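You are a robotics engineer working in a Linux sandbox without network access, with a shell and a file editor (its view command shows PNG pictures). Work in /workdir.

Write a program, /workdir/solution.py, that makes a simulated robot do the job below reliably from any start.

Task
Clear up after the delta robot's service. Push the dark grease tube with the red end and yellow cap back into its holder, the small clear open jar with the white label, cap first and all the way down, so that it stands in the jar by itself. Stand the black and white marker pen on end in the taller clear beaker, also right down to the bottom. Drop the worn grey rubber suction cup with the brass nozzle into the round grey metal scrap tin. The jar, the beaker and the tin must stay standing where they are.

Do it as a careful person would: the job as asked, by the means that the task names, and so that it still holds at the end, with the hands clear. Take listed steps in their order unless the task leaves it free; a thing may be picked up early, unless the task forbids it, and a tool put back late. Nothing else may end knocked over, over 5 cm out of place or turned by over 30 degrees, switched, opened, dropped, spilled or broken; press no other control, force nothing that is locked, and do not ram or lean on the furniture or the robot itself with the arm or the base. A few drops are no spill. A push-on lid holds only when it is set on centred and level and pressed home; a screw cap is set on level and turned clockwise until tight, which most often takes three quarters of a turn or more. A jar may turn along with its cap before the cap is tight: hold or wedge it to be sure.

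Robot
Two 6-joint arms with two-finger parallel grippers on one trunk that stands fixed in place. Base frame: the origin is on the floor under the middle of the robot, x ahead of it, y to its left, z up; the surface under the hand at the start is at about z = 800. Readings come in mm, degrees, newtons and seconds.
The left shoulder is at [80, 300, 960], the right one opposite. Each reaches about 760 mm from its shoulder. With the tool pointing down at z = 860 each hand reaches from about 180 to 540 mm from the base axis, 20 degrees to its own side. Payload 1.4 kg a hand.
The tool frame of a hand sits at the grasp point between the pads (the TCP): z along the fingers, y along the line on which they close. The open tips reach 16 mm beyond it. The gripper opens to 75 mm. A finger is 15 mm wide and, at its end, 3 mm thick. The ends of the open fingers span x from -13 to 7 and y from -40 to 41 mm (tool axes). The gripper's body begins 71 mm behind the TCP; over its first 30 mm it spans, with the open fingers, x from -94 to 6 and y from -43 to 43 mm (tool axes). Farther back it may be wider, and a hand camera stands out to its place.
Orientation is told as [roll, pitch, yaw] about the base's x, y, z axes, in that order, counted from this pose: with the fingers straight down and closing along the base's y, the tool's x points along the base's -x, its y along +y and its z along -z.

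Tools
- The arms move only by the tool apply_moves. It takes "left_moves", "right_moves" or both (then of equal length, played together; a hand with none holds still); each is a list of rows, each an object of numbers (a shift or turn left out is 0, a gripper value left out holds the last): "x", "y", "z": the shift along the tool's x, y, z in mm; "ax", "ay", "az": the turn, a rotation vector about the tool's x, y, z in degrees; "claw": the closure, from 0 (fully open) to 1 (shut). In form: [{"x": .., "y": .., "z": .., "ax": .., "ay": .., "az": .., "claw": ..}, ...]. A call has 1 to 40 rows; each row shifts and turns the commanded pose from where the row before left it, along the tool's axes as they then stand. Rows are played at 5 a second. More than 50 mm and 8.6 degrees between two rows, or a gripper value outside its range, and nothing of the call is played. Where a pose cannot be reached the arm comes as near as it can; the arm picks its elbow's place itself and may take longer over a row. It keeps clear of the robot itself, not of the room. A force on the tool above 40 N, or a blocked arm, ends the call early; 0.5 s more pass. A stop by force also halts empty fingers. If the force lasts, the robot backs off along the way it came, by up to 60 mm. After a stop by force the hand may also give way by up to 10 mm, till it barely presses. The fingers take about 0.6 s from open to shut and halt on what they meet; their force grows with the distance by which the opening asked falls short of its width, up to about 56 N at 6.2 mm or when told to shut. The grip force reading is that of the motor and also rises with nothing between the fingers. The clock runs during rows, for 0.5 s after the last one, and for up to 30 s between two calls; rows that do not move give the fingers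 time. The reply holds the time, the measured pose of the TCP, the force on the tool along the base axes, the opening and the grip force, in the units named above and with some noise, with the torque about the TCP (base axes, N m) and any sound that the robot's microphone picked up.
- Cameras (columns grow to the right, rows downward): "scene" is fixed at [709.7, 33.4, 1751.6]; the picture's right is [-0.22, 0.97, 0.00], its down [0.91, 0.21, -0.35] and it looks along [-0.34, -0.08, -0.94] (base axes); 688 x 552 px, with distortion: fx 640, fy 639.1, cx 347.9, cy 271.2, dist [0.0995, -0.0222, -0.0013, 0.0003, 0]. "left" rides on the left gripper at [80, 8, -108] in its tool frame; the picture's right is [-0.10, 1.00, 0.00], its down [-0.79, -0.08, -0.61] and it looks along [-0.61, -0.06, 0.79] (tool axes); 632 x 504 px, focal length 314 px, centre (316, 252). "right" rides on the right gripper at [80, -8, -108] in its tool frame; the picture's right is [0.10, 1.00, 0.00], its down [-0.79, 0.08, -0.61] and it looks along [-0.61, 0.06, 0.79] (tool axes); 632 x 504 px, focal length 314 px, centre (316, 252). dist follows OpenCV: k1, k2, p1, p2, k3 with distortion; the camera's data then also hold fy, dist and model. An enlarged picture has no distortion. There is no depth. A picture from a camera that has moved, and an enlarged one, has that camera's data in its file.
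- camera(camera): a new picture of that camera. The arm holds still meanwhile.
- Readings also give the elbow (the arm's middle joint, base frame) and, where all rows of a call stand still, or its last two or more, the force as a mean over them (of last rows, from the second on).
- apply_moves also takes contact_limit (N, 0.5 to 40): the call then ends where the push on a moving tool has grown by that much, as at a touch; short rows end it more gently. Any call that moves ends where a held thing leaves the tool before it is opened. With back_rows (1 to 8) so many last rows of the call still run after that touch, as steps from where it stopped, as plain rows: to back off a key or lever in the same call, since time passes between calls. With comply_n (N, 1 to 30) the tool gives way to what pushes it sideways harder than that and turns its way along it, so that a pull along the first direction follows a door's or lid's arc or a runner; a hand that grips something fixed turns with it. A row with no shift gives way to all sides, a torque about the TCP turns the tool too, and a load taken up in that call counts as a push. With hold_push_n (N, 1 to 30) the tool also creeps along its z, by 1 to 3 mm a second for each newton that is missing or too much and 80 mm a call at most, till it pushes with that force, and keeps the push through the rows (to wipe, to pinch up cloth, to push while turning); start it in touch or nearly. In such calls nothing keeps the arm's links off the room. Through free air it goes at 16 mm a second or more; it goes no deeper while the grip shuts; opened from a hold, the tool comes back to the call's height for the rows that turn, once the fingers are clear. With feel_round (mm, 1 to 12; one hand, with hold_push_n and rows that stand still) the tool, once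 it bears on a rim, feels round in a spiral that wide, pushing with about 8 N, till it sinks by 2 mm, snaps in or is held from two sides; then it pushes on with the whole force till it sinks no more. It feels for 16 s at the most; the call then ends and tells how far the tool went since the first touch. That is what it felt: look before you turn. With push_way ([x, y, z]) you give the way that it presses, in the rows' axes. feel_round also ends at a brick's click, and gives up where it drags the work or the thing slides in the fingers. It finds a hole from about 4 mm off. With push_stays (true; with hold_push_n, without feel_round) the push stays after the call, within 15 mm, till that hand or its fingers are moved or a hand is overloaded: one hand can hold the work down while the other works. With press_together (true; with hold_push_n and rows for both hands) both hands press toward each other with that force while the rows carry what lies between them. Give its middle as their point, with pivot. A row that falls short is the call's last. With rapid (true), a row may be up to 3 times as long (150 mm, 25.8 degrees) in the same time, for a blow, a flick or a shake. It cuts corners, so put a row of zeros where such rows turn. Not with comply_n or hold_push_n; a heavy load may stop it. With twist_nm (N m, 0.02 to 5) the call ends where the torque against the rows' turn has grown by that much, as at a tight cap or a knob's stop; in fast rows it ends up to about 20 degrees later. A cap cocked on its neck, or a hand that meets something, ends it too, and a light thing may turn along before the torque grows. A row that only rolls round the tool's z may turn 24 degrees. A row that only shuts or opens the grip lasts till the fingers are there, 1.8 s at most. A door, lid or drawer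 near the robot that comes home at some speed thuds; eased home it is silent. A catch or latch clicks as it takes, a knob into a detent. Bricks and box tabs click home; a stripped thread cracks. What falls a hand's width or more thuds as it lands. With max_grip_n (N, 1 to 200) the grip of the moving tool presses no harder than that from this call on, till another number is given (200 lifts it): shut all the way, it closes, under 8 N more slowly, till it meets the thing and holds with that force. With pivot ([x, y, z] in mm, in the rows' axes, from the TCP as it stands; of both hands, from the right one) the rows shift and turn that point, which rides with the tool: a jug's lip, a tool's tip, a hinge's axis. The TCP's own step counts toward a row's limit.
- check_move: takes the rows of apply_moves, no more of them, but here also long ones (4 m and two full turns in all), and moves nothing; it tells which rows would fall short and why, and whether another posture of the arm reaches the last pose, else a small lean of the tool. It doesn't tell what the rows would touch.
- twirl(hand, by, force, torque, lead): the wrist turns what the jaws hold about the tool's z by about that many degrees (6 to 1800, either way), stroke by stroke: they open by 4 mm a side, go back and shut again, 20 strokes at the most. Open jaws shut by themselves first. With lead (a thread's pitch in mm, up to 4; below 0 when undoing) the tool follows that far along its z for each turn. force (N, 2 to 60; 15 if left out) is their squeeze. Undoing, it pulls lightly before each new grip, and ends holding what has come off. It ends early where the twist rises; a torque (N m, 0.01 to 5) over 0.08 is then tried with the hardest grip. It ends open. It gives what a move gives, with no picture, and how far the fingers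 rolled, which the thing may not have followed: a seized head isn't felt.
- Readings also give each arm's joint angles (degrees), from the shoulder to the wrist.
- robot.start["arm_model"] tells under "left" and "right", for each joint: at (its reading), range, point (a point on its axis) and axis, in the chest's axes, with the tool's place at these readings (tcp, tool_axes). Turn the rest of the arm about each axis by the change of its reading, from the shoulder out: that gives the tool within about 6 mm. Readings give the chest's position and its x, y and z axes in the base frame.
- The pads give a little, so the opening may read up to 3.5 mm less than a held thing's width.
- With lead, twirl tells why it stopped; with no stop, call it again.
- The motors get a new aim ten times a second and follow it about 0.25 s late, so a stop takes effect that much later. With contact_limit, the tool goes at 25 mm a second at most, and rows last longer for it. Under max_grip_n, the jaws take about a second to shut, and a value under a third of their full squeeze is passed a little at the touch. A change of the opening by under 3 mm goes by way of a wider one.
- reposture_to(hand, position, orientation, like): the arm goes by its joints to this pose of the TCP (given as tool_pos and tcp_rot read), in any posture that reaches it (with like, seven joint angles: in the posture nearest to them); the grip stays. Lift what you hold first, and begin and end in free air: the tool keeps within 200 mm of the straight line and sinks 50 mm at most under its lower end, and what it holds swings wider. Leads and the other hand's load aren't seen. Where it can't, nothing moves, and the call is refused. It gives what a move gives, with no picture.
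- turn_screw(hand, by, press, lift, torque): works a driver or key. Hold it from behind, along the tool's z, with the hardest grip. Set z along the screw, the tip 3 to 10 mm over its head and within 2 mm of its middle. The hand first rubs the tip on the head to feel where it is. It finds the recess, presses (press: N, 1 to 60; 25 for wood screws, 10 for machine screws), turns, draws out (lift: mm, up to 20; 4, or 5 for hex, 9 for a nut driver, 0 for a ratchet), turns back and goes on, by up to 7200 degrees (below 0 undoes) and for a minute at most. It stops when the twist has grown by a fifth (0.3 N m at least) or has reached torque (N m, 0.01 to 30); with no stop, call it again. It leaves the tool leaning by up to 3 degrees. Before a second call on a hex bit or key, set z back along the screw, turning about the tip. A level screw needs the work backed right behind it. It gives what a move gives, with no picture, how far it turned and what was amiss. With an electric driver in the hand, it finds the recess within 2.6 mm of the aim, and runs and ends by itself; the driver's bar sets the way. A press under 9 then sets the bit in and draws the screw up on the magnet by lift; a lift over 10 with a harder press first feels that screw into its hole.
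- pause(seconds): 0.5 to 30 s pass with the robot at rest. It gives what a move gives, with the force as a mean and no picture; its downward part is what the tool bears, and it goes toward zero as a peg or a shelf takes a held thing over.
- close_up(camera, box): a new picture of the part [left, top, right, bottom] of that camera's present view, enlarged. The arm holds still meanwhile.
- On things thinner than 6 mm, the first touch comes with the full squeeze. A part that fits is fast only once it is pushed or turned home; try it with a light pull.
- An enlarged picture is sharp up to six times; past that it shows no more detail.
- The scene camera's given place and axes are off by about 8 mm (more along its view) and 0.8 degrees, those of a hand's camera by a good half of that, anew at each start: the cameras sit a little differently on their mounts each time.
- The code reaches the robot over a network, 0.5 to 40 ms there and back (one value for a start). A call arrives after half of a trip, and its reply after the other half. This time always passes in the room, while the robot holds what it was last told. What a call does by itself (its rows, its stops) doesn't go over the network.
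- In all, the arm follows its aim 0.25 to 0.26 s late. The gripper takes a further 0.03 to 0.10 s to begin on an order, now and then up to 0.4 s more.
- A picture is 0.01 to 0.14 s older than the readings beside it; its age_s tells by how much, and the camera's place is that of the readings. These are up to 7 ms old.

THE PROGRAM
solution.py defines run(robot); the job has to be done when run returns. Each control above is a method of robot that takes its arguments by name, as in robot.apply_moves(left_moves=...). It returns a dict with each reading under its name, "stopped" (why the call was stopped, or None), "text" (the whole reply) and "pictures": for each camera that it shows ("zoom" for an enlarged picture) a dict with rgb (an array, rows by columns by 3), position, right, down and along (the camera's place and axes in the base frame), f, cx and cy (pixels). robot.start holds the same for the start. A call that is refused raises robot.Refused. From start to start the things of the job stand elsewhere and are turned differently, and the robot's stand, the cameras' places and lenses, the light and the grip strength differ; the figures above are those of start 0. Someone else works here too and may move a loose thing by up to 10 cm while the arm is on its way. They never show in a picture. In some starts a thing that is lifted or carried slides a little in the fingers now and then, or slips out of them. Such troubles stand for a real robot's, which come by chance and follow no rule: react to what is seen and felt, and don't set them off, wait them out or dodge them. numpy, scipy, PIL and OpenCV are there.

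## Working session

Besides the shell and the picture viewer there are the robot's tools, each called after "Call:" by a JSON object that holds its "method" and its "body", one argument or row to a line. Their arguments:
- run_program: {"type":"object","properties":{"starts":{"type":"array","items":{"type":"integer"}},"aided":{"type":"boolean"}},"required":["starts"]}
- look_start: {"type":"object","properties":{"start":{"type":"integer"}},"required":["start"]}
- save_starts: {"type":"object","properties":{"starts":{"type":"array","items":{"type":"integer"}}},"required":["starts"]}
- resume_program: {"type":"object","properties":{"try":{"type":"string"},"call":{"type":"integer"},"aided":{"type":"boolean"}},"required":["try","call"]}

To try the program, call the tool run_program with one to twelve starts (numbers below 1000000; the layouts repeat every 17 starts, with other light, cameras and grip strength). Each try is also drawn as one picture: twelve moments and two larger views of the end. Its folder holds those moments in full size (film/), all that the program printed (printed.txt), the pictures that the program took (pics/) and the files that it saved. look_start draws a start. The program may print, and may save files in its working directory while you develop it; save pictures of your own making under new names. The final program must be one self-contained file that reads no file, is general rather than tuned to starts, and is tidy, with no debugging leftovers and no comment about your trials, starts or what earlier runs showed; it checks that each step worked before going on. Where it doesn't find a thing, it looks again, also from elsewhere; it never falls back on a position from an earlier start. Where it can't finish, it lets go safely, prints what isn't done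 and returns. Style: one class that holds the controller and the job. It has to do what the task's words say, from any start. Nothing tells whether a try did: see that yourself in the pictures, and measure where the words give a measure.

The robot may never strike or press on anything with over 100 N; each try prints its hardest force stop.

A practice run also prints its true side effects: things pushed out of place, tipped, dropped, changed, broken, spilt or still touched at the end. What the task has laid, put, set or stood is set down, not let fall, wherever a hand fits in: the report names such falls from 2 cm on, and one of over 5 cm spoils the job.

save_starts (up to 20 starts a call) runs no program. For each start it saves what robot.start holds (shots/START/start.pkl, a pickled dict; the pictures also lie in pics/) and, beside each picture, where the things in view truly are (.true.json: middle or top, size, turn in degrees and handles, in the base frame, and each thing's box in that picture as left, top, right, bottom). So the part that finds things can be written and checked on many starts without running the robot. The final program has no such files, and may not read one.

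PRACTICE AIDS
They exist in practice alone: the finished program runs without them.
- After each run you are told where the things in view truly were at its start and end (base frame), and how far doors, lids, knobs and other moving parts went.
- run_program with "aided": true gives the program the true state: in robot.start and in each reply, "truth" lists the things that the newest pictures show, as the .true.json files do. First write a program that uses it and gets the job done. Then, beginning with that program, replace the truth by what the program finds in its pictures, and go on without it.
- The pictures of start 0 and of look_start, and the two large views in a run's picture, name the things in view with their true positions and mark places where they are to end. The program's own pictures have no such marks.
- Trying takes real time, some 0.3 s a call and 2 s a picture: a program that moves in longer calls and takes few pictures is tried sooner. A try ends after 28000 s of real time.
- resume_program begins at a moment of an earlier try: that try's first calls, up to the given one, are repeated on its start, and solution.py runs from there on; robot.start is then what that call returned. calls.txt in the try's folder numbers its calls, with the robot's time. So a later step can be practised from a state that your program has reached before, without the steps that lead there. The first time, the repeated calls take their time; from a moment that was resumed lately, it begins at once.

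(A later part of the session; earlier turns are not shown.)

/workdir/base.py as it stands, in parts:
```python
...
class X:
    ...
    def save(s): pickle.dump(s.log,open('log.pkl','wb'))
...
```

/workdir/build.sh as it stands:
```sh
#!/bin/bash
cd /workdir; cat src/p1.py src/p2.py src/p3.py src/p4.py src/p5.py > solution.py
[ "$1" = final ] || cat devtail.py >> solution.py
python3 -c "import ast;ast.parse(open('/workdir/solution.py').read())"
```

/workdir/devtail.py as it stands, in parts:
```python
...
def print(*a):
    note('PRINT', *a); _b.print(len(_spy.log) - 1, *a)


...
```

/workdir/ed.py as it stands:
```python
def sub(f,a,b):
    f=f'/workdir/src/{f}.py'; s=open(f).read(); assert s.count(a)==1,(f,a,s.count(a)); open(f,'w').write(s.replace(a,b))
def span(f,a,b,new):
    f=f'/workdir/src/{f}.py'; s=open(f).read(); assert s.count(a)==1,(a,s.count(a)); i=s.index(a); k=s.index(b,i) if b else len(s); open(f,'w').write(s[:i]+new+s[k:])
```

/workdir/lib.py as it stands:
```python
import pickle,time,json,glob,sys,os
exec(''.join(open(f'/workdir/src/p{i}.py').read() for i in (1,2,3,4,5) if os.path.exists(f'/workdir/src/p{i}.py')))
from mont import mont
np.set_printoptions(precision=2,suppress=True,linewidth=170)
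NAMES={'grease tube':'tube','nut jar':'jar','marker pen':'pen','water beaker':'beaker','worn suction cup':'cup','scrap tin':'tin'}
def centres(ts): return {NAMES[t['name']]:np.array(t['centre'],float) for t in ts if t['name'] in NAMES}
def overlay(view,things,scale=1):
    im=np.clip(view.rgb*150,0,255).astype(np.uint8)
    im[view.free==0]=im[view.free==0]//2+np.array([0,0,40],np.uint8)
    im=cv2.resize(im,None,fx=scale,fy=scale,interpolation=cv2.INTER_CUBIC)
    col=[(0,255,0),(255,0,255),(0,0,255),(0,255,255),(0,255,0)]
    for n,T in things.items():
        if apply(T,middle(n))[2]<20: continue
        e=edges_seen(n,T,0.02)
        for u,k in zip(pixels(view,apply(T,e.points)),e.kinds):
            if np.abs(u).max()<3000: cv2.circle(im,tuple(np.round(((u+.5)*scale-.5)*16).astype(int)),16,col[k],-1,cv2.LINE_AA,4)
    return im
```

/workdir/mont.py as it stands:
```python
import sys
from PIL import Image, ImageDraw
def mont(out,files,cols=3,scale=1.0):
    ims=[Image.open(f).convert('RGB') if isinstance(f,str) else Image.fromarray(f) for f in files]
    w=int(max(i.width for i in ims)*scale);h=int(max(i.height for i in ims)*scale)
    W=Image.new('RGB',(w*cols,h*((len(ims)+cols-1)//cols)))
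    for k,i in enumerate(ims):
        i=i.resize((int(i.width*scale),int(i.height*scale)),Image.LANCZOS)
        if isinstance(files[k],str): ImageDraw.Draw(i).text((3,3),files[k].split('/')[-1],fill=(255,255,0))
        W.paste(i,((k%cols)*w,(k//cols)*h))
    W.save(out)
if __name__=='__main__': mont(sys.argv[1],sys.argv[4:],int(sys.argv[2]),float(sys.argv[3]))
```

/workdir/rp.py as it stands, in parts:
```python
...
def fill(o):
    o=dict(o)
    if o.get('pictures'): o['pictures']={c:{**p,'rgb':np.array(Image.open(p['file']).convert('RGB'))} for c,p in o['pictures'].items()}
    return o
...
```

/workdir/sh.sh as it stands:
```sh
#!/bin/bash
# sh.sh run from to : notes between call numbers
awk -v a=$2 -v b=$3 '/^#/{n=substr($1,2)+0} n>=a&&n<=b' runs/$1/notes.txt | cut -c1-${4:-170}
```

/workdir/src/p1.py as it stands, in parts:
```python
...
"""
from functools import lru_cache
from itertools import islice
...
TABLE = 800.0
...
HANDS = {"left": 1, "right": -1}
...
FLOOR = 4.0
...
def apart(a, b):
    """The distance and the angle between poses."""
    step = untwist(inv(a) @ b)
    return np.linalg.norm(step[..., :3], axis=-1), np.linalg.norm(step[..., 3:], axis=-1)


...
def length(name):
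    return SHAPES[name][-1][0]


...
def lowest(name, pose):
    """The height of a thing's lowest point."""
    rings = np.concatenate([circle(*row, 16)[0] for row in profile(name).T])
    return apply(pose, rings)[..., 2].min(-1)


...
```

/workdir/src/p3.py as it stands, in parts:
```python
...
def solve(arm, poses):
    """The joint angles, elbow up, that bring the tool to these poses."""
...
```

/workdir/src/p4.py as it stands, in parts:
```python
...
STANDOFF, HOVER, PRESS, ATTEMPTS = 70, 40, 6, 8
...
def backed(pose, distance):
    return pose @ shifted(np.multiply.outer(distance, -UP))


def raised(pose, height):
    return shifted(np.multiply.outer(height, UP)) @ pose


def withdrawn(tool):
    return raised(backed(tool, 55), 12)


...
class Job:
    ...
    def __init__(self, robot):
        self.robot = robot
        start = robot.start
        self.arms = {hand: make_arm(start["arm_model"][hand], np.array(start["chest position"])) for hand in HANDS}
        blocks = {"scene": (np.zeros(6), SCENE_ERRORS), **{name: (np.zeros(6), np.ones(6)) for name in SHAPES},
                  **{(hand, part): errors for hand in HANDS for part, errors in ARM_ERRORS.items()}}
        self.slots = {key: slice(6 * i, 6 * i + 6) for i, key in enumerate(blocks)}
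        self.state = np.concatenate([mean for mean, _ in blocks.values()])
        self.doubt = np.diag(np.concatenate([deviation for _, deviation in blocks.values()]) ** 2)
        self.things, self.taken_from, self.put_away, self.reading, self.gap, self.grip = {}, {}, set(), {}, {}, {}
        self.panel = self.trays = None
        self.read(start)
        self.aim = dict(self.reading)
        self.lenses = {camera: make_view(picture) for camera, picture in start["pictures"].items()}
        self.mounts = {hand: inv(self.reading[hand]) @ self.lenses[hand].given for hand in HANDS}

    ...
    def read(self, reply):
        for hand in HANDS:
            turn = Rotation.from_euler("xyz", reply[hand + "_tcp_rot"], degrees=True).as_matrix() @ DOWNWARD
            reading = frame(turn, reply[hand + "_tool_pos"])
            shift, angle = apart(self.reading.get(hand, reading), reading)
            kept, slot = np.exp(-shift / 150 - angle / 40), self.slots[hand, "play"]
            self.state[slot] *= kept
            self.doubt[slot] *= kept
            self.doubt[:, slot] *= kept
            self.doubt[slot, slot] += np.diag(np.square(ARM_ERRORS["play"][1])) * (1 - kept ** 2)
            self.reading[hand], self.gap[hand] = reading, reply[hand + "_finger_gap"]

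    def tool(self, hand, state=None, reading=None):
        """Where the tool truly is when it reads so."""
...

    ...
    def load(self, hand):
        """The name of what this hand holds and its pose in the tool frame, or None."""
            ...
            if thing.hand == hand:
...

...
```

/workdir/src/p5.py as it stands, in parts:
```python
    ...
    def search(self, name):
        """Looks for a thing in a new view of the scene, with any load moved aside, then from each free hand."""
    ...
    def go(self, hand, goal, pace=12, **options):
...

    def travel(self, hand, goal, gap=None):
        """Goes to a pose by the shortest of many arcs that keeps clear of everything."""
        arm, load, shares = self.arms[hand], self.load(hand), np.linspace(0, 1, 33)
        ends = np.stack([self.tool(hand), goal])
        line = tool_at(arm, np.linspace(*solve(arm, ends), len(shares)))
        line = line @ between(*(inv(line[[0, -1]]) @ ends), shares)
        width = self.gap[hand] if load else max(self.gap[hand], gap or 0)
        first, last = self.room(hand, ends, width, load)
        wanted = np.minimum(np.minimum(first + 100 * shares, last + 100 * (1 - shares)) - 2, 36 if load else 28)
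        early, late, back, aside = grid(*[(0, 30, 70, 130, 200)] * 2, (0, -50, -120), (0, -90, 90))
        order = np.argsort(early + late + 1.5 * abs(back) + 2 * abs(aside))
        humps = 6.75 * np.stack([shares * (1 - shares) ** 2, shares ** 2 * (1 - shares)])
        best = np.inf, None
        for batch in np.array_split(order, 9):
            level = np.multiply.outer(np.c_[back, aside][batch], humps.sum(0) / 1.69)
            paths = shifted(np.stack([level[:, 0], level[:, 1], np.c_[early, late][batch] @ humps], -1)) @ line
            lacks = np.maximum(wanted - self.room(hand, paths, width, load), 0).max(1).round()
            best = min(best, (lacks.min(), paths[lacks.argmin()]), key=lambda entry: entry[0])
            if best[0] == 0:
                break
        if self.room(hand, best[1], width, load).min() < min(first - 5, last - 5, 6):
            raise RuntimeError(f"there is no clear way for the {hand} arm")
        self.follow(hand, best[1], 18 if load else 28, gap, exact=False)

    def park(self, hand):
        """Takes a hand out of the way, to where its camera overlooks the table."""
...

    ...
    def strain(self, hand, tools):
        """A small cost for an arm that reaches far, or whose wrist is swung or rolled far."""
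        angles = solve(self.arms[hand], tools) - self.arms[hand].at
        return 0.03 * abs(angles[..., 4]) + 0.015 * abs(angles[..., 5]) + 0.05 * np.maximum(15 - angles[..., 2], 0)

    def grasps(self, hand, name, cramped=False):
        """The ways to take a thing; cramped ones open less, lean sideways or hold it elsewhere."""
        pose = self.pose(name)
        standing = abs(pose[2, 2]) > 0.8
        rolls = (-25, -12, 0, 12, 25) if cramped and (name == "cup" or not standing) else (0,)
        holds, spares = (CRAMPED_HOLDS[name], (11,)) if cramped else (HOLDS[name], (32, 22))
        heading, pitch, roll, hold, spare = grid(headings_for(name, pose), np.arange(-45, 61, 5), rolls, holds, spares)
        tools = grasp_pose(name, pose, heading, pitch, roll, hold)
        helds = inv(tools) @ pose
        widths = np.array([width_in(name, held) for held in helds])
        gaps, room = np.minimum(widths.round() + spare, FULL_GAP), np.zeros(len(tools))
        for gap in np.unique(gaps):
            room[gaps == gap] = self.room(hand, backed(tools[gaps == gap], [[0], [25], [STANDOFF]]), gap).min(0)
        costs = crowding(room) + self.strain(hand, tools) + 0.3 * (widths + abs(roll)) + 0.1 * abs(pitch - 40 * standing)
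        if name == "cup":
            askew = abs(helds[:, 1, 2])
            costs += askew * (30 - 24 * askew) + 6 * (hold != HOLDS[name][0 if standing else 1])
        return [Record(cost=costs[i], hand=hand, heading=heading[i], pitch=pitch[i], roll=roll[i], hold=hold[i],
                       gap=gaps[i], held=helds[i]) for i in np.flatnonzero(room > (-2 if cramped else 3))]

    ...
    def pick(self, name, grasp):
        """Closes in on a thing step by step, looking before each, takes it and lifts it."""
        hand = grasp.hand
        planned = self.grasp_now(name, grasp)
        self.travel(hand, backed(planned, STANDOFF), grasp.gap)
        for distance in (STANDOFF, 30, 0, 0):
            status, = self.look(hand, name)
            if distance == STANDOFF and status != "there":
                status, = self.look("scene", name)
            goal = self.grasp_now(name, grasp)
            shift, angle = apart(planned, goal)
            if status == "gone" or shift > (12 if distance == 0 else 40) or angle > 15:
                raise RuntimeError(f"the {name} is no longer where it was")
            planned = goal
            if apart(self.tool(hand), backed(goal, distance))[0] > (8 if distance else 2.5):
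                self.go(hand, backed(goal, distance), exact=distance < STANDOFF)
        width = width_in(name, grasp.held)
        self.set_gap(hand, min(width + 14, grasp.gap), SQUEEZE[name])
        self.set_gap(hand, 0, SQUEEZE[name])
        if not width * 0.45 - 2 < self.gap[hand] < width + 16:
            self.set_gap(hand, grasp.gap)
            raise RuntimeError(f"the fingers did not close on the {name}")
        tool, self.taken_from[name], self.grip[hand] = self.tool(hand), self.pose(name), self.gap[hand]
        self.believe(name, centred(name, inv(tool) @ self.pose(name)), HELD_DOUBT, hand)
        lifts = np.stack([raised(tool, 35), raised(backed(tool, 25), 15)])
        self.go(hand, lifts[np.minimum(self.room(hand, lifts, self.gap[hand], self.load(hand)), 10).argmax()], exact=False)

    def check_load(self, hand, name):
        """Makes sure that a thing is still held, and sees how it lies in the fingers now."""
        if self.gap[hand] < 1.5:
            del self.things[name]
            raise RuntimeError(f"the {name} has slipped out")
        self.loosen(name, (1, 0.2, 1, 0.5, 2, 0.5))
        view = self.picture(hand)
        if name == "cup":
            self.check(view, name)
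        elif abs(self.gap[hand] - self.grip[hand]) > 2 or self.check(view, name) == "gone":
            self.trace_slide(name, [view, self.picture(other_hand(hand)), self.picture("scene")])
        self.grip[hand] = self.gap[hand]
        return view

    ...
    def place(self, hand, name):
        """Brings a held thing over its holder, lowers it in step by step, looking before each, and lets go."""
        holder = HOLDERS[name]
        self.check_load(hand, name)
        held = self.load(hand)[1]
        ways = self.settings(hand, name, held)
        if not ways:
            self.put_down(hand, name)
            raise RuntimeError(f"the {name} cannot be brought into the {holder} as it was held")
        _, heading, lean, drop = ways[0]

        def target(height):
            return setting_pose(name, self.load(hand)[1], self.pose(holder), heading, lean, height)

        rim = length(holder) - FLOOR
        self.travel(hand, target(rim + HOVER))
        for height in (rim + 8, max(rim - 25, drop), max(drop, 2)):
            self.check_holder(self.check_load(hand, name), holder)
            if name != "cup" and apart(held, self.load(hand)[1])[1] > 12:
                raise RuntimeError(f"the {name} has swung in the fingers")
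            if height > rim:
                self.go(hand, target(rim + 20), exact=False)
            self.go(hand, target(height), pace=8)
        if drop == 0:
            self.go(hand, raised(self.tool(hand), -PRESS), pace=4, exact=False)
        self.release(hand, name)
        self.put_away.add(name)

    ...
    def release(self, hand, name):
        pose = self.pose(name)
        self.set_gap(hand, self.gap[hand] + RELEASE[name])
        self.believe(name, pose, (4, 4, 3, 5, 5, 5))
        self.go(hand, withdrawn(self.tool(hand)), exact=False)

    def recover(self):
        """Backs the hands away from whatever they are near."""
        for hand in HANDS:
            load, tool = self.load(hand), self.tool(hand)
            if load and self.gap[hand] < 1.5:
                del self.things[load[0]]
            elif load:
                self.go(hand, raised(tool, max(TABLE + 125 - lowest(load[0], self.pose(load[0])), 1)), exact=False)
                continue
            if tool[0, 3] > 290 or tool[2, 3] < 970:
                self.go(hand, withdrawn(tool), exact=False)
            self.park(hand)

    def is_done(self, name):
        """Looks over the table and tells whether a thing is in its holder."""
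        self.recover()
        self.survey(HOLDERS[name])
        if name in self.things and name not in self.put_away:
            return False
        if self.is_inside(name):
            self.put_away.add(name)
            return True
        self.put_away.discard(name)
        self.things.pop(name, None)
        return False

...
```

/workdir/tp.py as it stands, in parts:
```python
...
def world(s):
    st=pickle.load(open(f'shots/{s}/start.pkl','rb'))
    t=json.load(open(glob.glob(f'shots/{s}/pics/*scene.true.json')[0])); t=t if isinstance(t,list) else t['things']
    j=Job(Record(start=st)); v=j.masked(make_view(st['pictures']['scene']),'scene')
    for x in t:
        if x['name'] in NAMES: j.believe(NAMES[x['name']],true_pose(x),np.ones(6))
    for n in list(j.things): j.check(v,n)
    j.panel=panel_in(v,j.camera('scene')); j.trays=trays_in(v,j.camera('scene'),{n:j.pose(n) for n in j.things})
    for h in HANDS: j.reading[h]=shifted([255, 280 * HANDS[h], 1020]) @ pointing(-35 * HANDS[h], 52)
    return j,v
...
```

View /workdir/runs/013_start16/film.png

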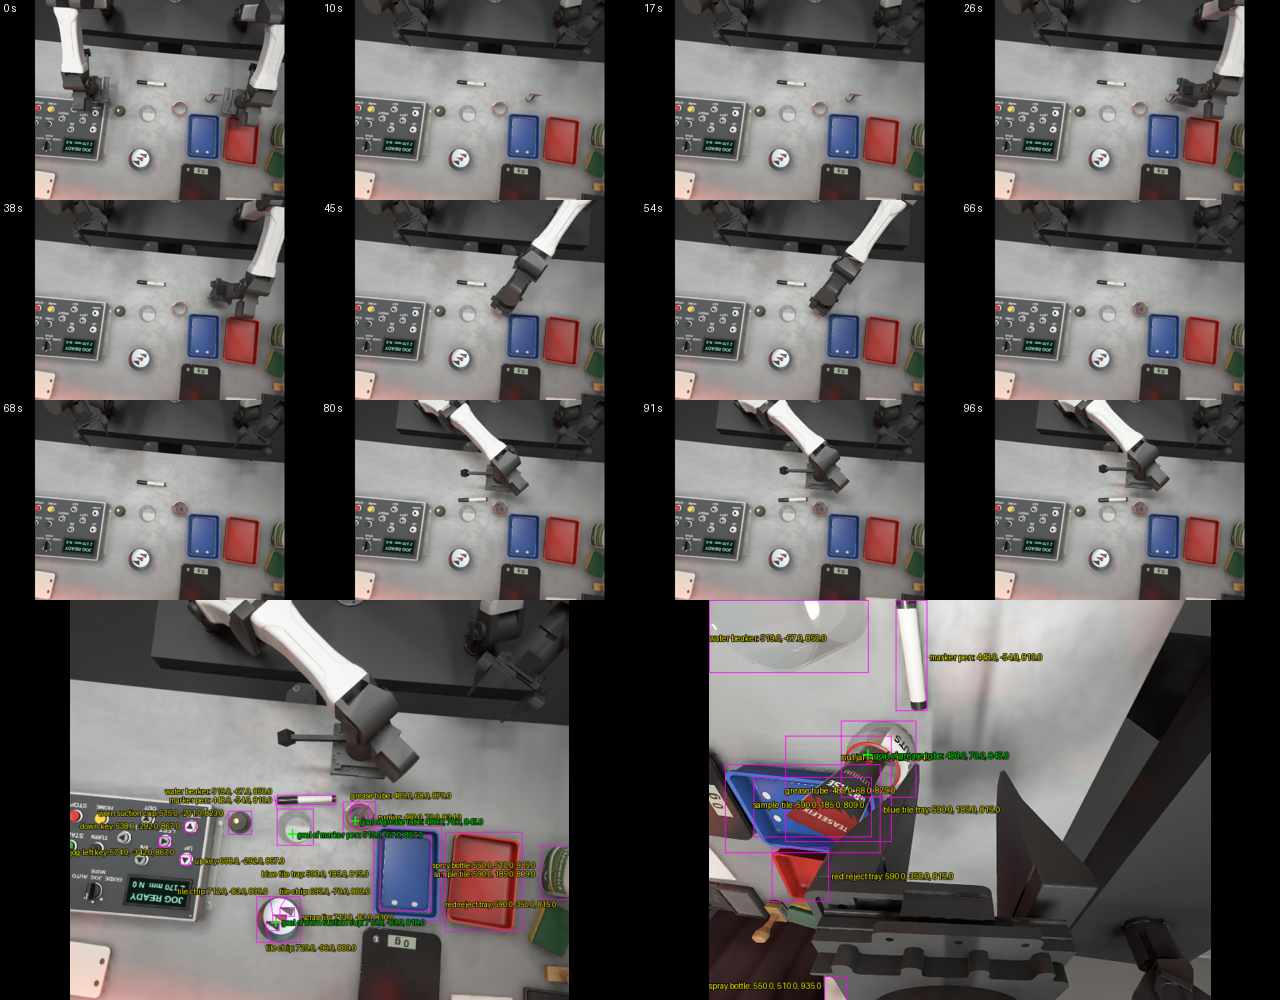

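```bash
cd /workdir && python3 - <<'E'
from ed import *
sub('p1','from functools import lru_cache','from contextlib import suppress\nfrom functools import lru_cache')
sub('p5','''    def travel(self, hand, goal, gap=None):''','''    def retreat(self, hand, goal):
        """Backs a hand away towards a pose, as far as it gets."""
        with suppress(RuntimeError):
            self.go(hand, goal, exact=False)

    def travel(self, hand, goal, gap=None):''')
sub('p5','''        self.go(hand, withdrawn(self.tool(hand)), exact=False)
''','''        self.retreat(hand, withdrawn(self.tool(hand)))
''')
sub('p5','''                self.go(hand, raised(tool, max(TABLE + 125 - lowest(load[0], self.pose(load[0])), 1)), exact=False)
''','''                self.retreat(hand, raised(tool, max(TABLE + 125 - lowest(load[0], self.pose(load[0])), 1)))
''')
sub('p5','''                self.go(hand, withdrawn(tool), exact=False)
''','''                self.retreat(hand, withdrawn(tool))
''')
span('p5','''        """A small cost for an arm that reaches far''','''    def grasps(self''','''        """A cost for an arm that reaches far, a wrist that is swung or rolled far, and a pose that was tried before."""
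        angles = solve(self.arms[hand], tools) - self.arms[hand].at
        costs = 0.03 * abs(angles[..., 4]) + 0.015 * abs(angles[..., 5]) + 0.05 * np.maximum(15 - angles[..., 2], 0)
        for pose in self.tried[hand]:
            shift, angle = apart(pose, tools)
            costs += 6 * ((shift < 20) & (angle < 14))
        return costs

''')
sub('p5','''        self.travel(hand, backed(planned, STANDOFF), grasp.gap)
''','''        self.tried[hand].append(planned)
        self.travel(hand, backed(planned, STANDOFF), grasp.gap)
''')
sub('p5','''        rim = length(holder) - FLOOR
''','''        rim = length(holder) - FLOOR
        self.tried[hand].append(target(drop))
''')
sub('p4','''        self.panel = self.trays = None
''','''        self.tried = {hand: [] for hand in HANDS}
        self.panel = self.trays = None
''')
E
sed -i 's/    for n in list(j.things): j.check(v,n)/    j.panel=panel_in(v,j.camera("scene"))\n    for n in list(j.things): j.check(v,n)/' tp.py
./build.sh && (timeout 550 python3 tp.py 0 1 2 3 4 5 6 7 8 > tmp/a.txt & timeout 550 python3 tp.py 9 10 11 12 13 14 15 16 > tmp/b.txt; wait; cat tmp/a.txt tmp/b.txt); ./sh.sh 013_start18 128 150 220
```

```text
0: cup right c14 h15 p40 30 g74 r18 -> c15 h40 l-70 d46 (2s) |
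1: cup right c15 h315 p40 30 g74 r18 -> c20 h40 l-70 d60 (3s) |
2: cup right c20 h345 p35 30 g64 r13 -> c16 h20 l-60 d46 (1s) |
3: cup right c24 h30 p20 30 g64 r13 -> c18 h0 l-70 d46 (1s) |
4: cup right c20 h30 p35 30 g64 r13 -> c16 h20 l-50 d46 (2s) |
5: cup right c14 h15 p40 30 g74 r18 -> c16 h10 l-70 d46 (1s) |
6: cup right c35 h120 p-30 30 g64 r10 -> c22 h20 l-70 d60 (1s) |
7: cup left c23 h300 p50 30 g64 r12 -> c15 h10 l-70 d46 (3s) |
8: cup right c14 h15 p40 30 g74 r18 -> c14 h20 l-70 d46 (4s) |
9: cup right c17 h330 p50 30 g74 r18 -> c15 h30 l-70 d46 (2s) |
10: cup right c14 h0 p40 30 g74 r18 -> c15 h10 l-70 d46 (2s) |
11: cup left c16 h315 p45 30 g74 r18 -> c15 h0 l-70 d46 (3s) |
12: cup right c14 h15 p40 30 g74 r18 -> c16 h0 l-70 d46 (1s) |
13: cup right c16 h345 p50 30 g74 r18 -> c18 h40 l-70 d46 (1s) |
14: cup right c26 h75 p20 30 g64 r11 -> c16 h40 l-60 d46 (1s) |
15: cup right c17 h345 p50 30 g74 r17 -> c15 h20 l-70 d46 (1s) |
16: cup right c19 h75 p20 30 g74 r17 -> c16 h20 l-70 d46 (1s) |
#128 camera {'camera': 'right'}
     learn right beaker 0.32/0.48 tin 0.34/0.64 pen 0.71/0.74
     check right there cup 0.70/1.00 cup+ 0.70/1.00 err [-0.4  1.5  0.1] tilt 0/0
#129 move right 4 rows t 173.1 pos [ 474.1 -231.3  832.4] F [-0.7 -0.5 -0.2] gap 56.5 0.1  
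#130 move right 4 rows t 175.0 pos [ 473.4 -231.4  832.2] F [0.6 0.8 0.9] gap 43.7 26.1  
#131 move right 6 rows t 176.7 pos [ 457.8 -222.9  858. ] F [ 2.8 -0.2 -2.6] gap 43.7 26.5  
     reached right off [ 4.8 -0.5  4.7  0.1  0.7 -0.4] lead [-4.2 -1.4 -2.7  0.2 -0.6  0.2]
#132 camera {'camera': 'right'}
     check right there cup 0.64/0.96 cup+ 0.66/0.96 err [-0.3  3.7  0.9] tilt 1/1
#133 move right 29 rows t 179.3 pos [ 453.1 -175.3  926.8] F [3.  1.4 1.5] gap 20.2 0.0 stopped in row 8 (right hand): the held thing left the tool; the commanded pose is now the measured one ['stopped in row 8 (right ha
     reached right off [  98.7  115.6 -231.8   40.8   20.8   33.1] lead [-0.  0. -0. -0.  0.  0.]
PRINT TROUBLE the right arm did not get where it should: stopped in row 8 (right hand): the held thing left the tool; the commanded pose is now the measured one
#134 move right 5 rows t 180.8 pos [ 450.7 -177.4  949.2] F [ 0.3 -0.2 -1.8] gap 1.1 0.2  
     reached right off [ 8.2 -3.6  5.5  0.7  1.2 -0.3] lead [-8.4  3.3 -5.6 -0.7 -1.2  0.3]
#135 camera {'camera': 'scene'}
     check scene there jar 0.72/0.93 jar+ 0.72/0.93 err [-1.2  3.9  0.1] tilt 0/0
     check scene there tin 0.68/1.00 tin+ 0.68/1.00 err [1.9 2.4 0. ] tilt 0/0
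     check scene there beaker 0.79/1.00 beaker+ 0.79/1.00 err [ 0.4  2.6 -0.3] tilt 0/0
PRINT TROUBLE the cup has slipped out
#136 move right 8 rows t 183.3 pos [ 416.1 -173.3 1001.6] F [ 1.6 -0.7 -2.3] gap 1.1 0.1  
     reached right off [-2.6  0.6  1.4 -0.   0.  -0.1] lead [-5.8  2.7 -7.  -0.6 -1.3  0.4]
#137 move right 12 rows t 186.3 pos [ 259.3 -282.9 1021.3] F [1.1 0.5 2.4] gap 75.0 0.2  
     reached right off [-1.5 -1.5 -0.5  0.7  0.6  0.2] lead [ 1.5  1.5  0.5 -0.7 -0.6 -0.2]
#138 camera {'camera': 'scene'}
     check scene there jar 0.72/0.93 jar+ 0.72/0.93 err [-1.2  3.9  0.1] tilt 0/0
     check scene there tin 0.68/1.00 tin+ 0.68/1.00 err [1.9 2.4 0. ] tilt 0/0
     cands cup [(0.86, 472, -207, 827)]
#139 close_up {'camera': 'scene', 'box': [150, 242, 288, 352]}
     confirm cup True 0.80/1.00 [ 472.3 -207.5  823. ] err [0.1 1.2 0. ] tilt 0/0
     check scene there beaker 0.81/1.00 beaker+ 0.81/1.00 err [ 0.4  2.6 -0.3] tilt 0/0
GRASP cup {'cost': 15.2, 'hand': 'right', 'heading': 330.0, 'pitch': 40.0, 'roll': 0.0, 'hold': 30.0, 'gap': 74.0} [[ 20.3  40.  -70.   60. ]] err [0.1 1.2 0. ] tilt 0/0
#140 move right 16 rows t 195.4 pos [ 428.4 -189.3  883.7] F [-3.  -2.9 -0.4] gap 75.0 0.0  
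     reached right off [ 2.7 -5.2 -0.3  0.7  0.5 -0.2] lead [-2.9  5.1  0.2 -0.7 -0.6  0.2]
#141 camera {'camera': 'right'}
     learn right beaker 0.39/0.85 tin 0.70/0.82 pen 0.53/0.86
     check right there cup 0.72/1.00 cup+ 0.72/1.00 err [ 0.1  1.3 -0. ] tilt 0/0
#142 camera {'camera': 'right'}
     learn right beaker 0.50/0.83 tin 0.73/0.82 pen 0.57/0.86
     check right there cup 0.71/1.00 cup+ 0.71/1.00 err [ 0.   1.3 -0. ] tilt 0/0
#143 move right 6 rows t 197.9 pos [ 453.9 -196.6  853.6] F [-4.5 -1.5  0.5] gap 75.0 0.0  
#144 move right 2 rows t 198.9 pos [ 456.6 -196.9  854.4] F [-1.6  0.  -0.1] gap 75.0 0.0  
#145 move right 2 rows t 199.8 pos [ 456.6 -196.8  854.4] F [1.5 1.  0.9] gap 75.0 0.1  
#146 move right 2 rows t 200.7 pos [ 455.9 -196.6  854. ] F [ 0.6  0.9 -0.9] gap 75.0 0.1  
     reached right off [ 0.5  1.2  0.9 -0.3  0.1 -0.1] lead [-3.8  2.7 -3.5 -0.6 -0.3  0.3]
#147 camera {'camera': 'right'}
     learn right beaker 0.46/0.71 tin 0.45/0.72 pen 0.60/0.86
     check right there cup 0.74/1.00 cup+ 0.74/1.00 err [-0.   1.3 -0. ] tilt 0/0
#148 move right 5 rows t 202.7 pos [ 467.6 -208.5  835.1] F [-3.2 -1.3  0.3] gap 75.0 0.0  
#149 move right 2 rows t 203.6 pos [ 472.2 -209.3  833.7] F [-3.1 -0.4  0.6] gap 75.0 0.0  
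     reached right off [-1.2 -0.4 -0.3  0.2 -0.  -0.1] lead [-3.4  5.2  1.2 -0.8 -0.5  0.5]
#150 camera {'camera': 'right'}
     learn right beaker 0.51/0.46 tin 0.44/0.77 pen 0.74/0.92
     check right there cup 0.72/1.00 cup+ 0.72/1.00 err [ 0.1  1.3 -0. ] tilt 0/0
```

```bash
cd /workdir && grep -A4 -H "left the tool" runs/*/notes.txt | grep " move " | sed -E 's/runs\/([^/]*)\/notes.txt[-:]/\1 /; s/pos \[[^]]*\] F \[[^]]*\]//' | cut -c1-110; ./sh.sh 013_start24 24 42 200
```

```text
008_start3 #72 move right 40 rows t 91.3  gap 0.0 43.9 stopped in row 10 (right hand): the held thing left the
008_start3 #73 move right 8 rows t 93.5  gap 0.0 44.7  
008_start3 #74 move right 22 rows t 98.5  gap 74.8 0.0  
008_start4 #33 move left 21 rows t 40.5  gap 0.0 12.2 stopped in row 8 (left hand): the held thing left the to
008_start4 #34 move left 8 rows t 42.6  gap 0.0 12.0  
008_start4 #35 move left 12 rows t 45.6  gap 74.5 0.1  
008_start5 #72 move right 5 rows t 88.2  gap 0.0 45.1 stopped in row 5 (right hand): the held thing left the t
008_start5 #73 move right 8 rows t 90.4  gap 0.0 44.4  
008_start5 #74 move right 27 rows t 96.4  gap 74.9 0.0  
011_start10 #72 move right 5 rows t 87.5  gap 0.2 0.0 stopped in row 5 (right hand): the held thing left the t
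011_start10 #73 move right 8 rows t 89.7  gap 0.2 0.0  
011_start10 #74 move right 17 rows t 93.7  gap 75.0 0.1  
011_start14 #70 move right 5 rows t 88.6  gap 0.0 43.0 stopped in row 5 (right hand): the held thing left the 
011_start14 #71 move right 8 rows t 90.7  gap 0.0 43.1  
011_start14 #72 move right 28 rows t 96.9  gap 74.5 0.0  
012_start22 #76 move right 40 rows t 91.2  gap 0.0 38.6 stopped in row 25 (right hand): the held thing left th
012_start22 #77 move right 8 rows t 93.3  gap 0.0 38.9  
012_start22 #78 move right 14 rows t 96.7  gap 74.7 0.1  
013_start18 #133 move right 29 rows t 179.3  gap 20.2 0.0 stopped in row 8 (right hand): the held thing left t
013_start18 #134 move right 5 rows t 180.8  gap 1.1 0.2  
013_start24 #28 move right 21 rows t 41.4  gap 0.0 16.7 stopped in row 8 (right hand): the held thing left the
013_start24 #29 move right 8 rows t 43.5  gap 0.0 17.2  
013_start24 #30 move right 22 rows t 48.8  gap 74.5 0.0  
013_start24 #92 move right 40 rows t 133.9  gap 0.0 41.5 stopped in row 16 (right hand): the held thing left t
013_start24 #93 move right 8 rows t 136.1  gap 0.0 41.7  
013_start24 #94 move right 20 rows t 140.7  gap 74.5 0.0  
#24 move right 4 rows t 35.3 pos [410.6 262.3 929.5] F [-5.3 -6.9 -0.8] gap 25.2 0.1  
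#25 move right 4 rows t 37.2 pos [411.  263.2 929.1] F [-2.9 -4.4 -0.1] gap 15.5 20.9  
#26 move right 5 rows t 38.8 pos [408.7 259.7 952.4] F [-5.1 -5.  -2.6] gap 14.9 24.5  
     reached right off [11.4  1.8  3.3 -0.3  1.1  0.8] lead [-7.  -1.3 -1.3  0.1 -0.6 -0.4]
#27 camera {'camera': 'right'}
     check right moved tube 0.47/0.80 tube+ 0.63/0.78 err [-2.8 -2.   0.5] tilt 7/0
#28 move right 21 rows t 41.4 pos [ 336.7  229.6 1003.8] F [-4.6 -7.8 -3. ] gap 0.0 16.7 stopped in row 8 (right hand): the held thing left the tool; the commanded pose is now the measured one ['stopp
     reached right off [ 59.7 161.7 -17.4 -28.6  -1.1 -21.1] lead [ 0.  0.  0. -0.  0. -0.]
PRINT TROUBLE the right arm did not get where it should: stopped in row 8 (right hand): the held thing left the tool; the commanded pose is now the measured one
#29 move right 8 rows t 43.5 pos [ 329.3  190.6 1040.4] F [2.9 4.4 1. ] gap 0.0 17.2  
     reached right off [ 2.1 -1.5  8.5  0.1  0.1  0.3] lead [-2.5  1.5 -8.4 -0.1 -0.1 -0.3]
#30 move right 22 rows t 48.8 pos [ 262.4 -279.4 1031.8] F [ 0.   3.5 -1.8] gap 74.5 0.0  
     reached right off [-1.  -0.8  2.8  0.1  0.1 -0.2] lead [ 1.1  0.7 -2.9 -0.1 -0.   0.2]
#31 camera {'camera': 'scene'}
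     check scene there jar 0.81/1.00 jar+ 0.81/1.00 err [-3.1  0.9  0. ] tilt 0/0
     check scene there tin 0.71/1.00 tin+ 0.73/1.00 err [-1.7  1.3  0. ] tilt 0/0
     check scene there cup 0.86/1.00 cup+ 0.86/1.00 err [-2.5 -1.1  0. ] tilt 0/0
     check scene there pen 0.81/1.00 pen+ 0.82/1.00 err [-2.5 -0.1 -0.1] tilt 90/0
     cands tube [(0.74, 393, 251, 879), (0.46, 391, 252, 881)]
#32 close_up {'camera': 'scene', 'box': [92, 179, 314, 357]}
     confirm tube True 0.75/1.00 [393.4 251.7 875. ] err [-3.3  1.6  0. ] tilt 0/0
     check scene there beaker 0.82/1.00 beaker+ 0.82/1.00 err [-1.1 -0.6 -0.3] tilt 0/0
GRASP tube {'cost': 12.6, 'hand': 'left', 'heading': 84.0, 'pitch': 25.0, 'roll': 0.0, 'hold': 105.0, 'gap': 43.0} [[  1. -20.   0.   0.]] err [-3.2  1.7  0. ] tilt 0/0
#33 move left 26 rows t 57.6 pos [394.2 219.7 964.5] F [-4.1  2.5 -1.2] gap 43.0 0.0  
     reached left off [-3.1  0.9  0.1  0.1  0.1 -0.1] lead [ 2.9 -0.8  0.4 -0.1 -0.1  0.1]
#34 camera {'camera': 'left'}
     learn left 
     check left there tube 0.70/1.00 tube+ 0.69/1.00 err [-3.   2.2  0. ] tilt 0/0
#35 camera {'camera': 'left'}
     learn left 
     check left there tube 0.70/1.00 tube+ 0.71/1.00 err [-2.8  2.1  0. ] tilt 0/0
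#36 move left 6 rows t 60.2 pos [393.6 233.2 933.1] F [-0.8 -0.8  1.6] gap 43.0 0.1  
#37 move left 2 rows t 61.1 pos [393.4 238.2 931.2] F [ 0.  -1.   1.5] gap 43.0 0.0  
#38 move left 2 rows t 62.1 pos [392.6 237.9 929.9] F [-1.1 -0.2  1.1] gap 43.0 0.0  
     reached left off [-0.7  0.2  0.8 -0.1 -0.1  0.5] lead [ 3.5  1.4  3.6 -0.7  0.3  0.5]
#39 camera {'camera': 'left'}
     learn left 
     check left there tube 0.72/1.00 tube+ 0.71/1.00 err [-2.5  2.3  0. ] tilt 0/0
#40 move left 5 rows t 64.0 pos [395.5 249.3 904.6] F [-0.1 -1.3  1.8] gap 43.0 0.0  
#41 move left 2 rows t 65.0 pos [393.7 249.7 902. ] F [ 1.  -1.3  3. ] gap 43.0 0.0  
#42 move left 2 rows t 65.9 pos [394.5 249.6 902. ] F [ 1.8 -1.7  1.2] gap 43.0 0.1  
```

```bash
cd /workdir && ./sh.sh 012_start18 30 70 130 | grep " move " | sed -E 's/F \[[^]]*\]//'; for r in runs/01[123]_start*; do python3 - $r <<'E'
import sys,pickle,numpy as np
L=pickle.load(open(sys.argv[1]+'/log.pkl','rb'))
out=[];hold=None
for i,(n,k,o) in enumerate(L):
    if n!='apply_moves': continue
    h='left' if 'left_moves' in k else 'right'; c=k[h+'_moves'][0].get('claw')
    if c==1: hold=[h,i,[],[]]; out.append(hold)
    elif c is not None: hold=None
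    if hold and hold[0]==h: hold[2].append(o[h+'_finger_gap']); hold[3].append(o[h+'_finger_force'])
print(sys.argv[1][5:],' | '.join(f"{x[1]}: g {x[2][0]:.0f}>{min(x[2]):.1f} F {min(x[3]):.0f}-{max(x[3]):.0f}" for x in out))
E
done
```

```text
#31 move left 3 rows t 31.9 pos [418.9 199.8 908.6]  gap 43.0 0.1  
#32 move left 2 rows t 32.9 pos [419.6 200.6 908.5]  gap 43.0 0.0  
#33 move left 2 rows t 33.8 pos [420.1 200.8 907.3]  gap 43.0 0.0  
#34 move left 2 rows t 34.7 pos [418.7 199.8 905.5]  gap 43.0 0.1  
#35 move left 4 rows t 37.1 pos [418.5 200.  905.5]  gap 25.0 0.0  
#36 move left 4 rows t 38.9 pos [418.6 199.8 905.7]  gap 16.0 21.2  
#37 move left 5 rows t 41.0 pos [416.3 199.5 931.7]  gap 10.7 24.4  
#39 move left 21 rows t 46.1 pos [ 486.1   69.4 1020.9]  gap 5.7 25.4  
#43 move left 3 rows t 48.2 pos [ 485.2   66.9 1006.4]  gap 5.7 25.9  
#44 move left 4 rows t 49.5 pos [486.5  65.3 991.9]  gap 5.7 25.6  
#45 move left 2 rows t 50.5 pos [486.   65.5 989.9]  gap 5.7 25.4  
#46 move left 2 rows t 51.4 pos [484.8  65.7 993. ]  gap 5.7 25.4  
#47 move left 2 rows t 52.3 pos [485.   65.7 997.7]  gap 5.7 25.0  
#51 move left 7 rows t 55.2 pos [484.1  65.3 968.8]  gap 5.7 25.6  
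#52 move left 2 rows t 56.1 pos [485.   64.5 967.7]  gap 5.7 25.0  
#53 move left 2 rows t 57.1 pos [485.1  64.7 964.6]  gap 5.7 25.6  
#57 move left 7 rows t 60.0 pos [502.9  55.9 956.6]  gap 5.5 25.4  
#58 move left 10 rows t 62.5 pos [ 497.7   58.7 1035.2]  gap 5.7 25.3  
#60 move left 20 rows t 67.2 pos [ 411.2  188.5 1043.2]  gap 5.5 25.3  ['left hand out of reach, approached as f
#61 move left 3 rows t 68.3 pos [ 411.7  188.5 1043.6]  gap 5.5 25.2  
#65 move left 22 rows t 74.2 pos [ 470.    71.  1012.5]  gap 5.5 25.1  
#69 move left 3 rows t 76.5 pos [ 477.2   71.  1014. ]  gap 5.5 25.2  
#70 move left 5 rows t 78.0 pos [479.6  69.8 997.8]  gap 5.5 25.3  
011_start10 27: g 16>10.5 F 21-29 | 71: g 16>0.2 F 0-27 | 94: g 16>16.0 F 26-27 | 134: g 44>44.5 F 23-24
011_start11 33: g 14>14.4 F 20-21 | 79: g 16>16.0 F 31-32 | 127: g 43>42.5 F 25-27
011_start13 28: g 16>15.8 F 21-22 | 74: g 19>19.2 F 27-28 | 114: g 44>43.5 F 22-23
011_start14 27: g 16>16.3 F 20-22 | 69: g 19>0.0 F 26-43 | 86: g 16>16.0 F 27-28 | 127: g 47>46.2 F 21-22
011_start4 27: g 16>14.8 F 25-26 | 82: g 20>19.1 F 26-32 | 117: g 43>40.6 F 24-26
011_start6 27: g 16>15.9 F 22-23 | 75: g 19>19.2 F 27-28 | 122: g 44>43.6 F 22-23
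011_start7 
011_start8 30: g 16>16.2 F 22-23 | 72: g 16>16.0 F 26-27 | 110: g 44>43.2 F 23-24
011_start9 27: g 16>15.9 F 22-23 | 75: g 20>19.6 F 26-27 | 119: g 44>43.7 F 24-25
012_start15 29: g 16>14.6 F 22-23 | 69: g 16>16.0 F 28-28 | 110: g 43>42.7 F 21-22
012_start16 27: g 16>16.0 F 22-23 | 74: g 16>16.0 F 25-26
012_start17 29: g 16>15.8 F 20-21 | 84: g 16>15.8 F 27-28 | 126: g 45>44.6 F 22-22
012_start18 36: g 16>5.5 F 21-26 | 142: g 20>19.3 F 26-32 | 187: g 43>41.6 F 26-26
012_start19 27: g 16>15.8 F 21-22 | 72: g 19>19.4 F 26-27 | 116: g 42>42.1 F 21-22
012_start20 27: g 16>16.0 F 22-23 | 73: g 20>19.2 F 27-28 | 122: g 44>43.5 F 21-22
012_start21 28: g 16>15.1 F 25-26 | 75: g 16>15.8 F 30-31 | 113: g 44>43.9 F 21-26
012_start22 29: g 16>14.9 F 21-23 | 73: g 20>0.0 F 26-39 | 101: g 43>43.4 F 22-23
012_start25 29: g 16>16.1 F 23-24 | 73: g 16>16.0 F 25-26 | 119: g 44>44.4 F 20-21
012_start7 25: g 16>15.8 F 26-27 | 70: g 20>19.4 F 26-27 | 120: g 41>40.6 F 22-26
013_start15 27: g 15>15.4 F 20-22 | 69: g 16>16.0 F 25-26 | 119: g 44>42.8 F 20-23
013_start16 27: g 16>16.4 F 22-23
013_start17 27: g 16>16.2 F 20-22 | 68: g 16>15.8 F 26-26 | 106: g 44>44.2 F 22-22
013_start18 30: g 16>15.8 F 20-21 | 84: g 16>16.0 F 30-32 | 130: g 44>1.1 F 0-26 | 152: g 42>41.6 F 21-26
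013_start22 29: g 16>15.8 F 20-22 | 74: g 20>18.6 F 26-28 | 112: g 43>43.4 F 22-22
013_start23 28: g 16>16.2 F 22-23 | 67: g 19>19.4 F 27-28 | 109: g 46>45.6 F 21-22
013_start24 25: g 16>0.0 F 17-24 | 49: g 16>15.8 F 20-21 | 89: g 19>0.0 F 26-42 | 110: g 17>17.0 F 26-27 | 159: g 43>42.8 F 26-27
013_start26 29: g 16>16.0 F 23-24 | 69: g 20>19.6 F 26-27 | 103: g 43>43.3 F 23-25
```

```bash
cd /workdir && python3 - <<'E'
from ed import *
sub('p4','''            self.reading[hand], self.gap[hand] = reading, reply[hand + "_finger_gap"]
''','''            self.reading[hand], self.gap[hand] = reading, reply[hand + "_finger_gap"]
            self.gripping[hand] = self.gap[hand] > 1.5 and reply[hand + "_finger_force"] > 5
''')
sub('p4','''        self.things, self.taken_from, self.put_away, self.reading, self.gap, self.grip = {}, {}, set(), {}, {}, {}
''','''        self.things, self.taken_from, self.put_away = {}, {}, set()
        self.reading, self.gap, self.last_gap, self.gripping = {}, {}, {}, {}
''')
sub('p5','''        if not width * 0.45 - 2 < self.gap[hand] < width + 16:''','''        if not (self.gripping[hand] and width * 0.45 - 2 < self.gap[hand] < width + 16):''')
sub('p5','self.taken_from[name], self.grip[hand] =','self.taken_from[name], self.last_gap[hand] =')
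sub('p5','''        if self.gap[hand] < 1.5:
            del self.things[name]
            raise''','''        if not self.gripping[hand]:
            raise''')
sub('p5','self.gap[hand] - self.grip[hand]','self.gap[hand] - self.last_gap[hand]')
sub('p5','        self.grip[hand] = self.gap[hand]','        self.last_gap[hand] = self.gap[hand]')
span('p5','''        """Backs the hands away from whatever they are near."""''','''    def is_done(self''','''        """Lifts a load clear of the holders, forgets one that is lost, and parks the free hands."""
        for hand in HANDS:
            if self.load(hand):
                name = self.load(hand)[0]
                self.retreat(hand, raised(self.tool(hand), max(TABLE + 125 - lowest(name, self.pose(name)), 1)))
                if self.gripping[hand]:
                    continue
                del self.things[name]
            tool = self.tool(hand)
            if tool[0, 3] > 290 and tool[2, 3] < 1000:
                self.retreat(hand, withdrawn(tool))
            self.park(hand)

''')
E
./build.sh; grep -n "self.grip\b" src/*.py; for r in runs/013_start*; do echo $r; grep -E "confirm|INSIDE" $r/notes.txt | cut -c1-100 | awk '{printf "%s %s %s %s; ", $1,$2,$3,$4} END{print ""}'; done
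```

```text
runs/013_start15
confirm jar True 0.92/1.00; confirm tin True 0.71/1.00; confirm cup True 0.84/1.00; confirm pen True 0.73/1.00; confirm tube True 0.74/1.00; confirm beaker True 0.80/1.00; INSIDE tube True err; INSIDE pen True err; INSIDE cup True err; INSIDE tube True err; INSIDE pen True err; INSIDE cup True err; 
runs/013_start16
confirm jar True 0.93/1.00; confirm tin True 0.61/1.00; confirm cup True 0.86/1.00; confirm pen True 0.76/1.00; confirm tube True 0.66/1.00; confirm beaker True 0.80/1.00; INSIDE tube True err; 
runs/013_start17
confirm jar True 0.93/1.00; confirm tin True 0.52/1.00; confirm cup True 0.86/1.00; confirm pen True 0.76/1.00; confirm tube True 0.72/1.00; confirm beaker True 0.71/1.00; INSIDE tube True err; INSIDE pen True err; INSIDE cup True err; INSIDE tube True err; INSIDE pen True err; INSIDE cup True err; 
runs/013_start18
confirm jar True 0.92/1.00; confirm tin False 0.38/1.00; confirm tin False 0.31/0.73; confirm tin False 0.24/0.52; confirm cup True 0.77/0.99; confirm pen True 0.76/1.00; confirm tube True 0.68/1.00; confirm beaker True 0.77/1.00; confirm tin True 0.53/1.00; INSIDE tube True err; confirm pen True 0.74/1.00; INSIDE pen True err; confirm cup True 0.80/1.00; INSIDE cup True err; INSIDE tube True err; INSIDE pen True err; INSIDE cup True err; 
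runs/013_start22
confirm jar True 0.91/1.00; confirm tin True 0.64/1.00; confirm cup True 0.78/1.00; confirm pen True 0.73/1.00; confirm tube True 0.72/1.00; confirm beaker True 0.78/1.00; INSIDE tube True err; INSIDE pen True err; INSIDE cup True err; INSIDE tube True err; INSIDE pen True err; INSIDE cup True err; 
runs/013_start23
confirm jar True 0.92/1.00; confirm tin True 0.49/1.00; confirm cup True 0.77/1.00; confirm pen True 0.74/1.00; confirm tube True 0.69/1.00; confirm beaker True 0.74/1.00; INSIDE tube True err; INSIDE pen True err; INSIDE cup True err; INSIDE tube True err; INSIDE pen True err; INSIDE cup True err; 
runs/013_start24
confirm jar True 0.91/1.00; confirm tin True 0.56/1.00; confirm cup True 0.84/1.00; confirm pen True 0.83/1.00; confirm tube True 0.76/1.00; confirm beaker True 0.82/1.00; confirm tube True 0.75/1.00; INSIDE tube True err; confirm pen True 0.82/1.00; INSIDE pen True err; INSIDE cup True err; INSIDE tube True err; INSIDE pen True err; INSIDE cup True err; 
runs/013_start26
confirm jar True 0.92/1.00; confirm tin True 0.61/1.00; confirm cup True 0.83/1.00; confirm pen True 0.82/1.00; confirm tube True 0.75/1.00; confirm beaker True 0.83/1.00; INSIDE tube True err; INSIDE pen True err; INSIDE cup True err; INSIDE tube True err; INSIDE pen True err; INSIDE cup True err; 
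```

```bash
cd /workdir && ./sh.sh 013_start18 3 20 200 | grep -v reached; cat > t38.py <<'E'
from lib import *
import rp,re
ims=[]
for run in ['013_start18','013_start23','013_start17','013_start24','013_start15','013_start16']:
    t=open(f'runs/{run}/notes.txt').read()
    n=int(re.search(r"#(\d+) close_up.*\n\s+confirm tin",t).group(1))
    L=rp.load(run); (cam,p),=rp.fill(L[n][2])['pictures'].items()
    ims.append(cv2.resize(p['rgb'],(430,345)))
from PIL import Image
Image.fromarray(np.vstack([np.hstack(ims[:3]),np.hstack(ims[3:])])).save('tmp/tins.png')
E
python3 t38.py
```

```text
#3 move right 6 rows t 7.1 pos [ 301.  -300.9  892.3] F [2.5 0.7 0.4] gap 75.0 0.0  
#4 move right 14 rows t 10.4 pos [ 258.6 -281.1 1022.2] F [1.4 1.5 0.9] gap 75.0 0.0  
#5 camera {'camera': 'scene'}
     cands jar [(0.78, 490, 77, 833)]
#6 close_up {'camera': 'scene', 'box': [313, 283, 451, 394]}
     confirm jar True 0.92/1.00 [490.8  77.5 834. ] err [11.4  6.8  0. ] tilt 0/0
     cands tin [(0.67, 731, -99, 833), (0.34, 771, 148, 825), (0.29, 772, 237, 825)]
#7 close_up {'camera': 'scene', 'box': [157, 404, 310, 527]}
     confirm tin False 0.38/1.00 [731.9 -99.  830. ] 
#8 close_up {'camera': 'scene', 'box': [309, 424, 469, 552]}
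     confirm tin False 0.31/0.73 [771.9 148.3 830. ] 
#9 close_up {'camera': 'scene', 'box': [370, 423, 530, 552]}
     confirm tin False 0.24/0.52 [772.6 237.3 830. ] 
     cands cup [(0.86, 483, -227, 825)]
#10 close_up {'camera': 'scene', 'box': [137, 239, 274, 349]}
     confirm cup True 0.77/0.99 [ 483.7 -227.   823. ] err [10.5  5.8  0. ] tilt 0/0
     cands pen [(0.74, 382, -63, 807), (0.72, 382, -63, 807), (0.4, 522, -246, 810)]
#11 close_up {'camera': 'scene', 'box': [239, 201, 394, 326]}
     confirm pen True 0.76/1.00 [382.1 -63.2 809. ] err [12.8  7.4 -0. ] tilt 90/0
     cands tube [(0.7, 432, 207, 876), (0.61, 434, 207, 880)]
#12 close_up {'camera': 'scene', 'box': [379, 241, 568, 392]}
     confirm tube True 0.68/1.00 [433.2 207.6 875. ] err [10.8  5.8  0. ] tilt 0/0
     cands beaker [(0.89, 575, -110, 831)]
#13 close_up {'camera': 'scene', 'box': [173, 296, 336, 427]}
     confirm beaker True 0.77/1.00 [ 575.5 -110.3  849.8] err [10.1  3.  -0.3] tilt 0/0
#14 camera {'camera': 'left'}
     learn left fingers 0.83/1.00 fingers 0.83/1.00 jar 0.66/1.00 cup 0.63/1.00 pen 0.87/1.00 tube 0.83/1.00 beaker 0.59/1.00
#15 camera {'camera': 'right'}
     learn right jar 0.62/1.00 cup 0.80/0.96 pen 0.77/1.00 tube 0.73/1.00 beaker 0.46/1.00
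#16 camera {'camera': 'scene'}
     check scene there jar 0.78/1.00 jar+ 0.78/1.00 err [2.1 1.7 0. ] tilt 0/0
     cands tin [(0.68, 723, -102, 831), (0.37, 761, 145, 825), (0.31, 643, 167, 834)]
#17 close_up {'camera': 'scene', 'box': [156, 404, 310, 527]}
     confirm tin True 0.53/1.00 [ 723.5 -102.7  830. ] err [ 4.1 -0.7 -0. ] tilt 0/0
     check scene there cup 0.86/0.97 cup+ 0.88/0.97 err [2.3 0.1 0.1] tilt 0/0
     check scene there pen 0.74/1.00 pen+ 0.75/1.00 err [ 3.1  1.  -0.1] tilt 90/0
     check scene there tube 0.70/1.00 tube+ 0.71/1.00 err [1.4 2.3 0. ] tilt 0/0
     check scene there beaker 0.89/1.00 beaker+ 0.89/1.00 err [ 3.2  0.5 -0.3] tilt 0/0
GRASP tube {'cost': 11.2, 'hand': 'left', 'heading': 269.6, 'pitch': 40.0, 'roll': 0.0, 'hold': 105.0, 'gap': 43.0} [[  0.3 -30.    0.    0. ]] err [1.5 2.4 0. ] tilt 0/0
#18 move left 14 rows t 23.9 pos [420.9 243.2 960.7] F [-3.9 -1.7 -1.2] gap 43.0 0.0  
#19 camera {'camera': 'left'}
     learn left jar 0.78/1.00 cup 0.77/0.71 pen 0.84/1.00 beaker 0.53/0.81 tin 0.87/1.00
     check left there tube 0.74/0.95 tube+ 0.74/0.95 err [0.6 3.3 0. ] tilt 0/0
#20 camera {'camera': 'left'}
     learn left jar 0.78/1.00 cup 0.76/0.72 pen 0.85/1.00 beaker 0.53/0.81 tin 0.85/1.00
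     check left there tube 0.73/0.95 tube+ 0.73/0.95 err [0.6 3.3 0. ] tilt 0/0
```

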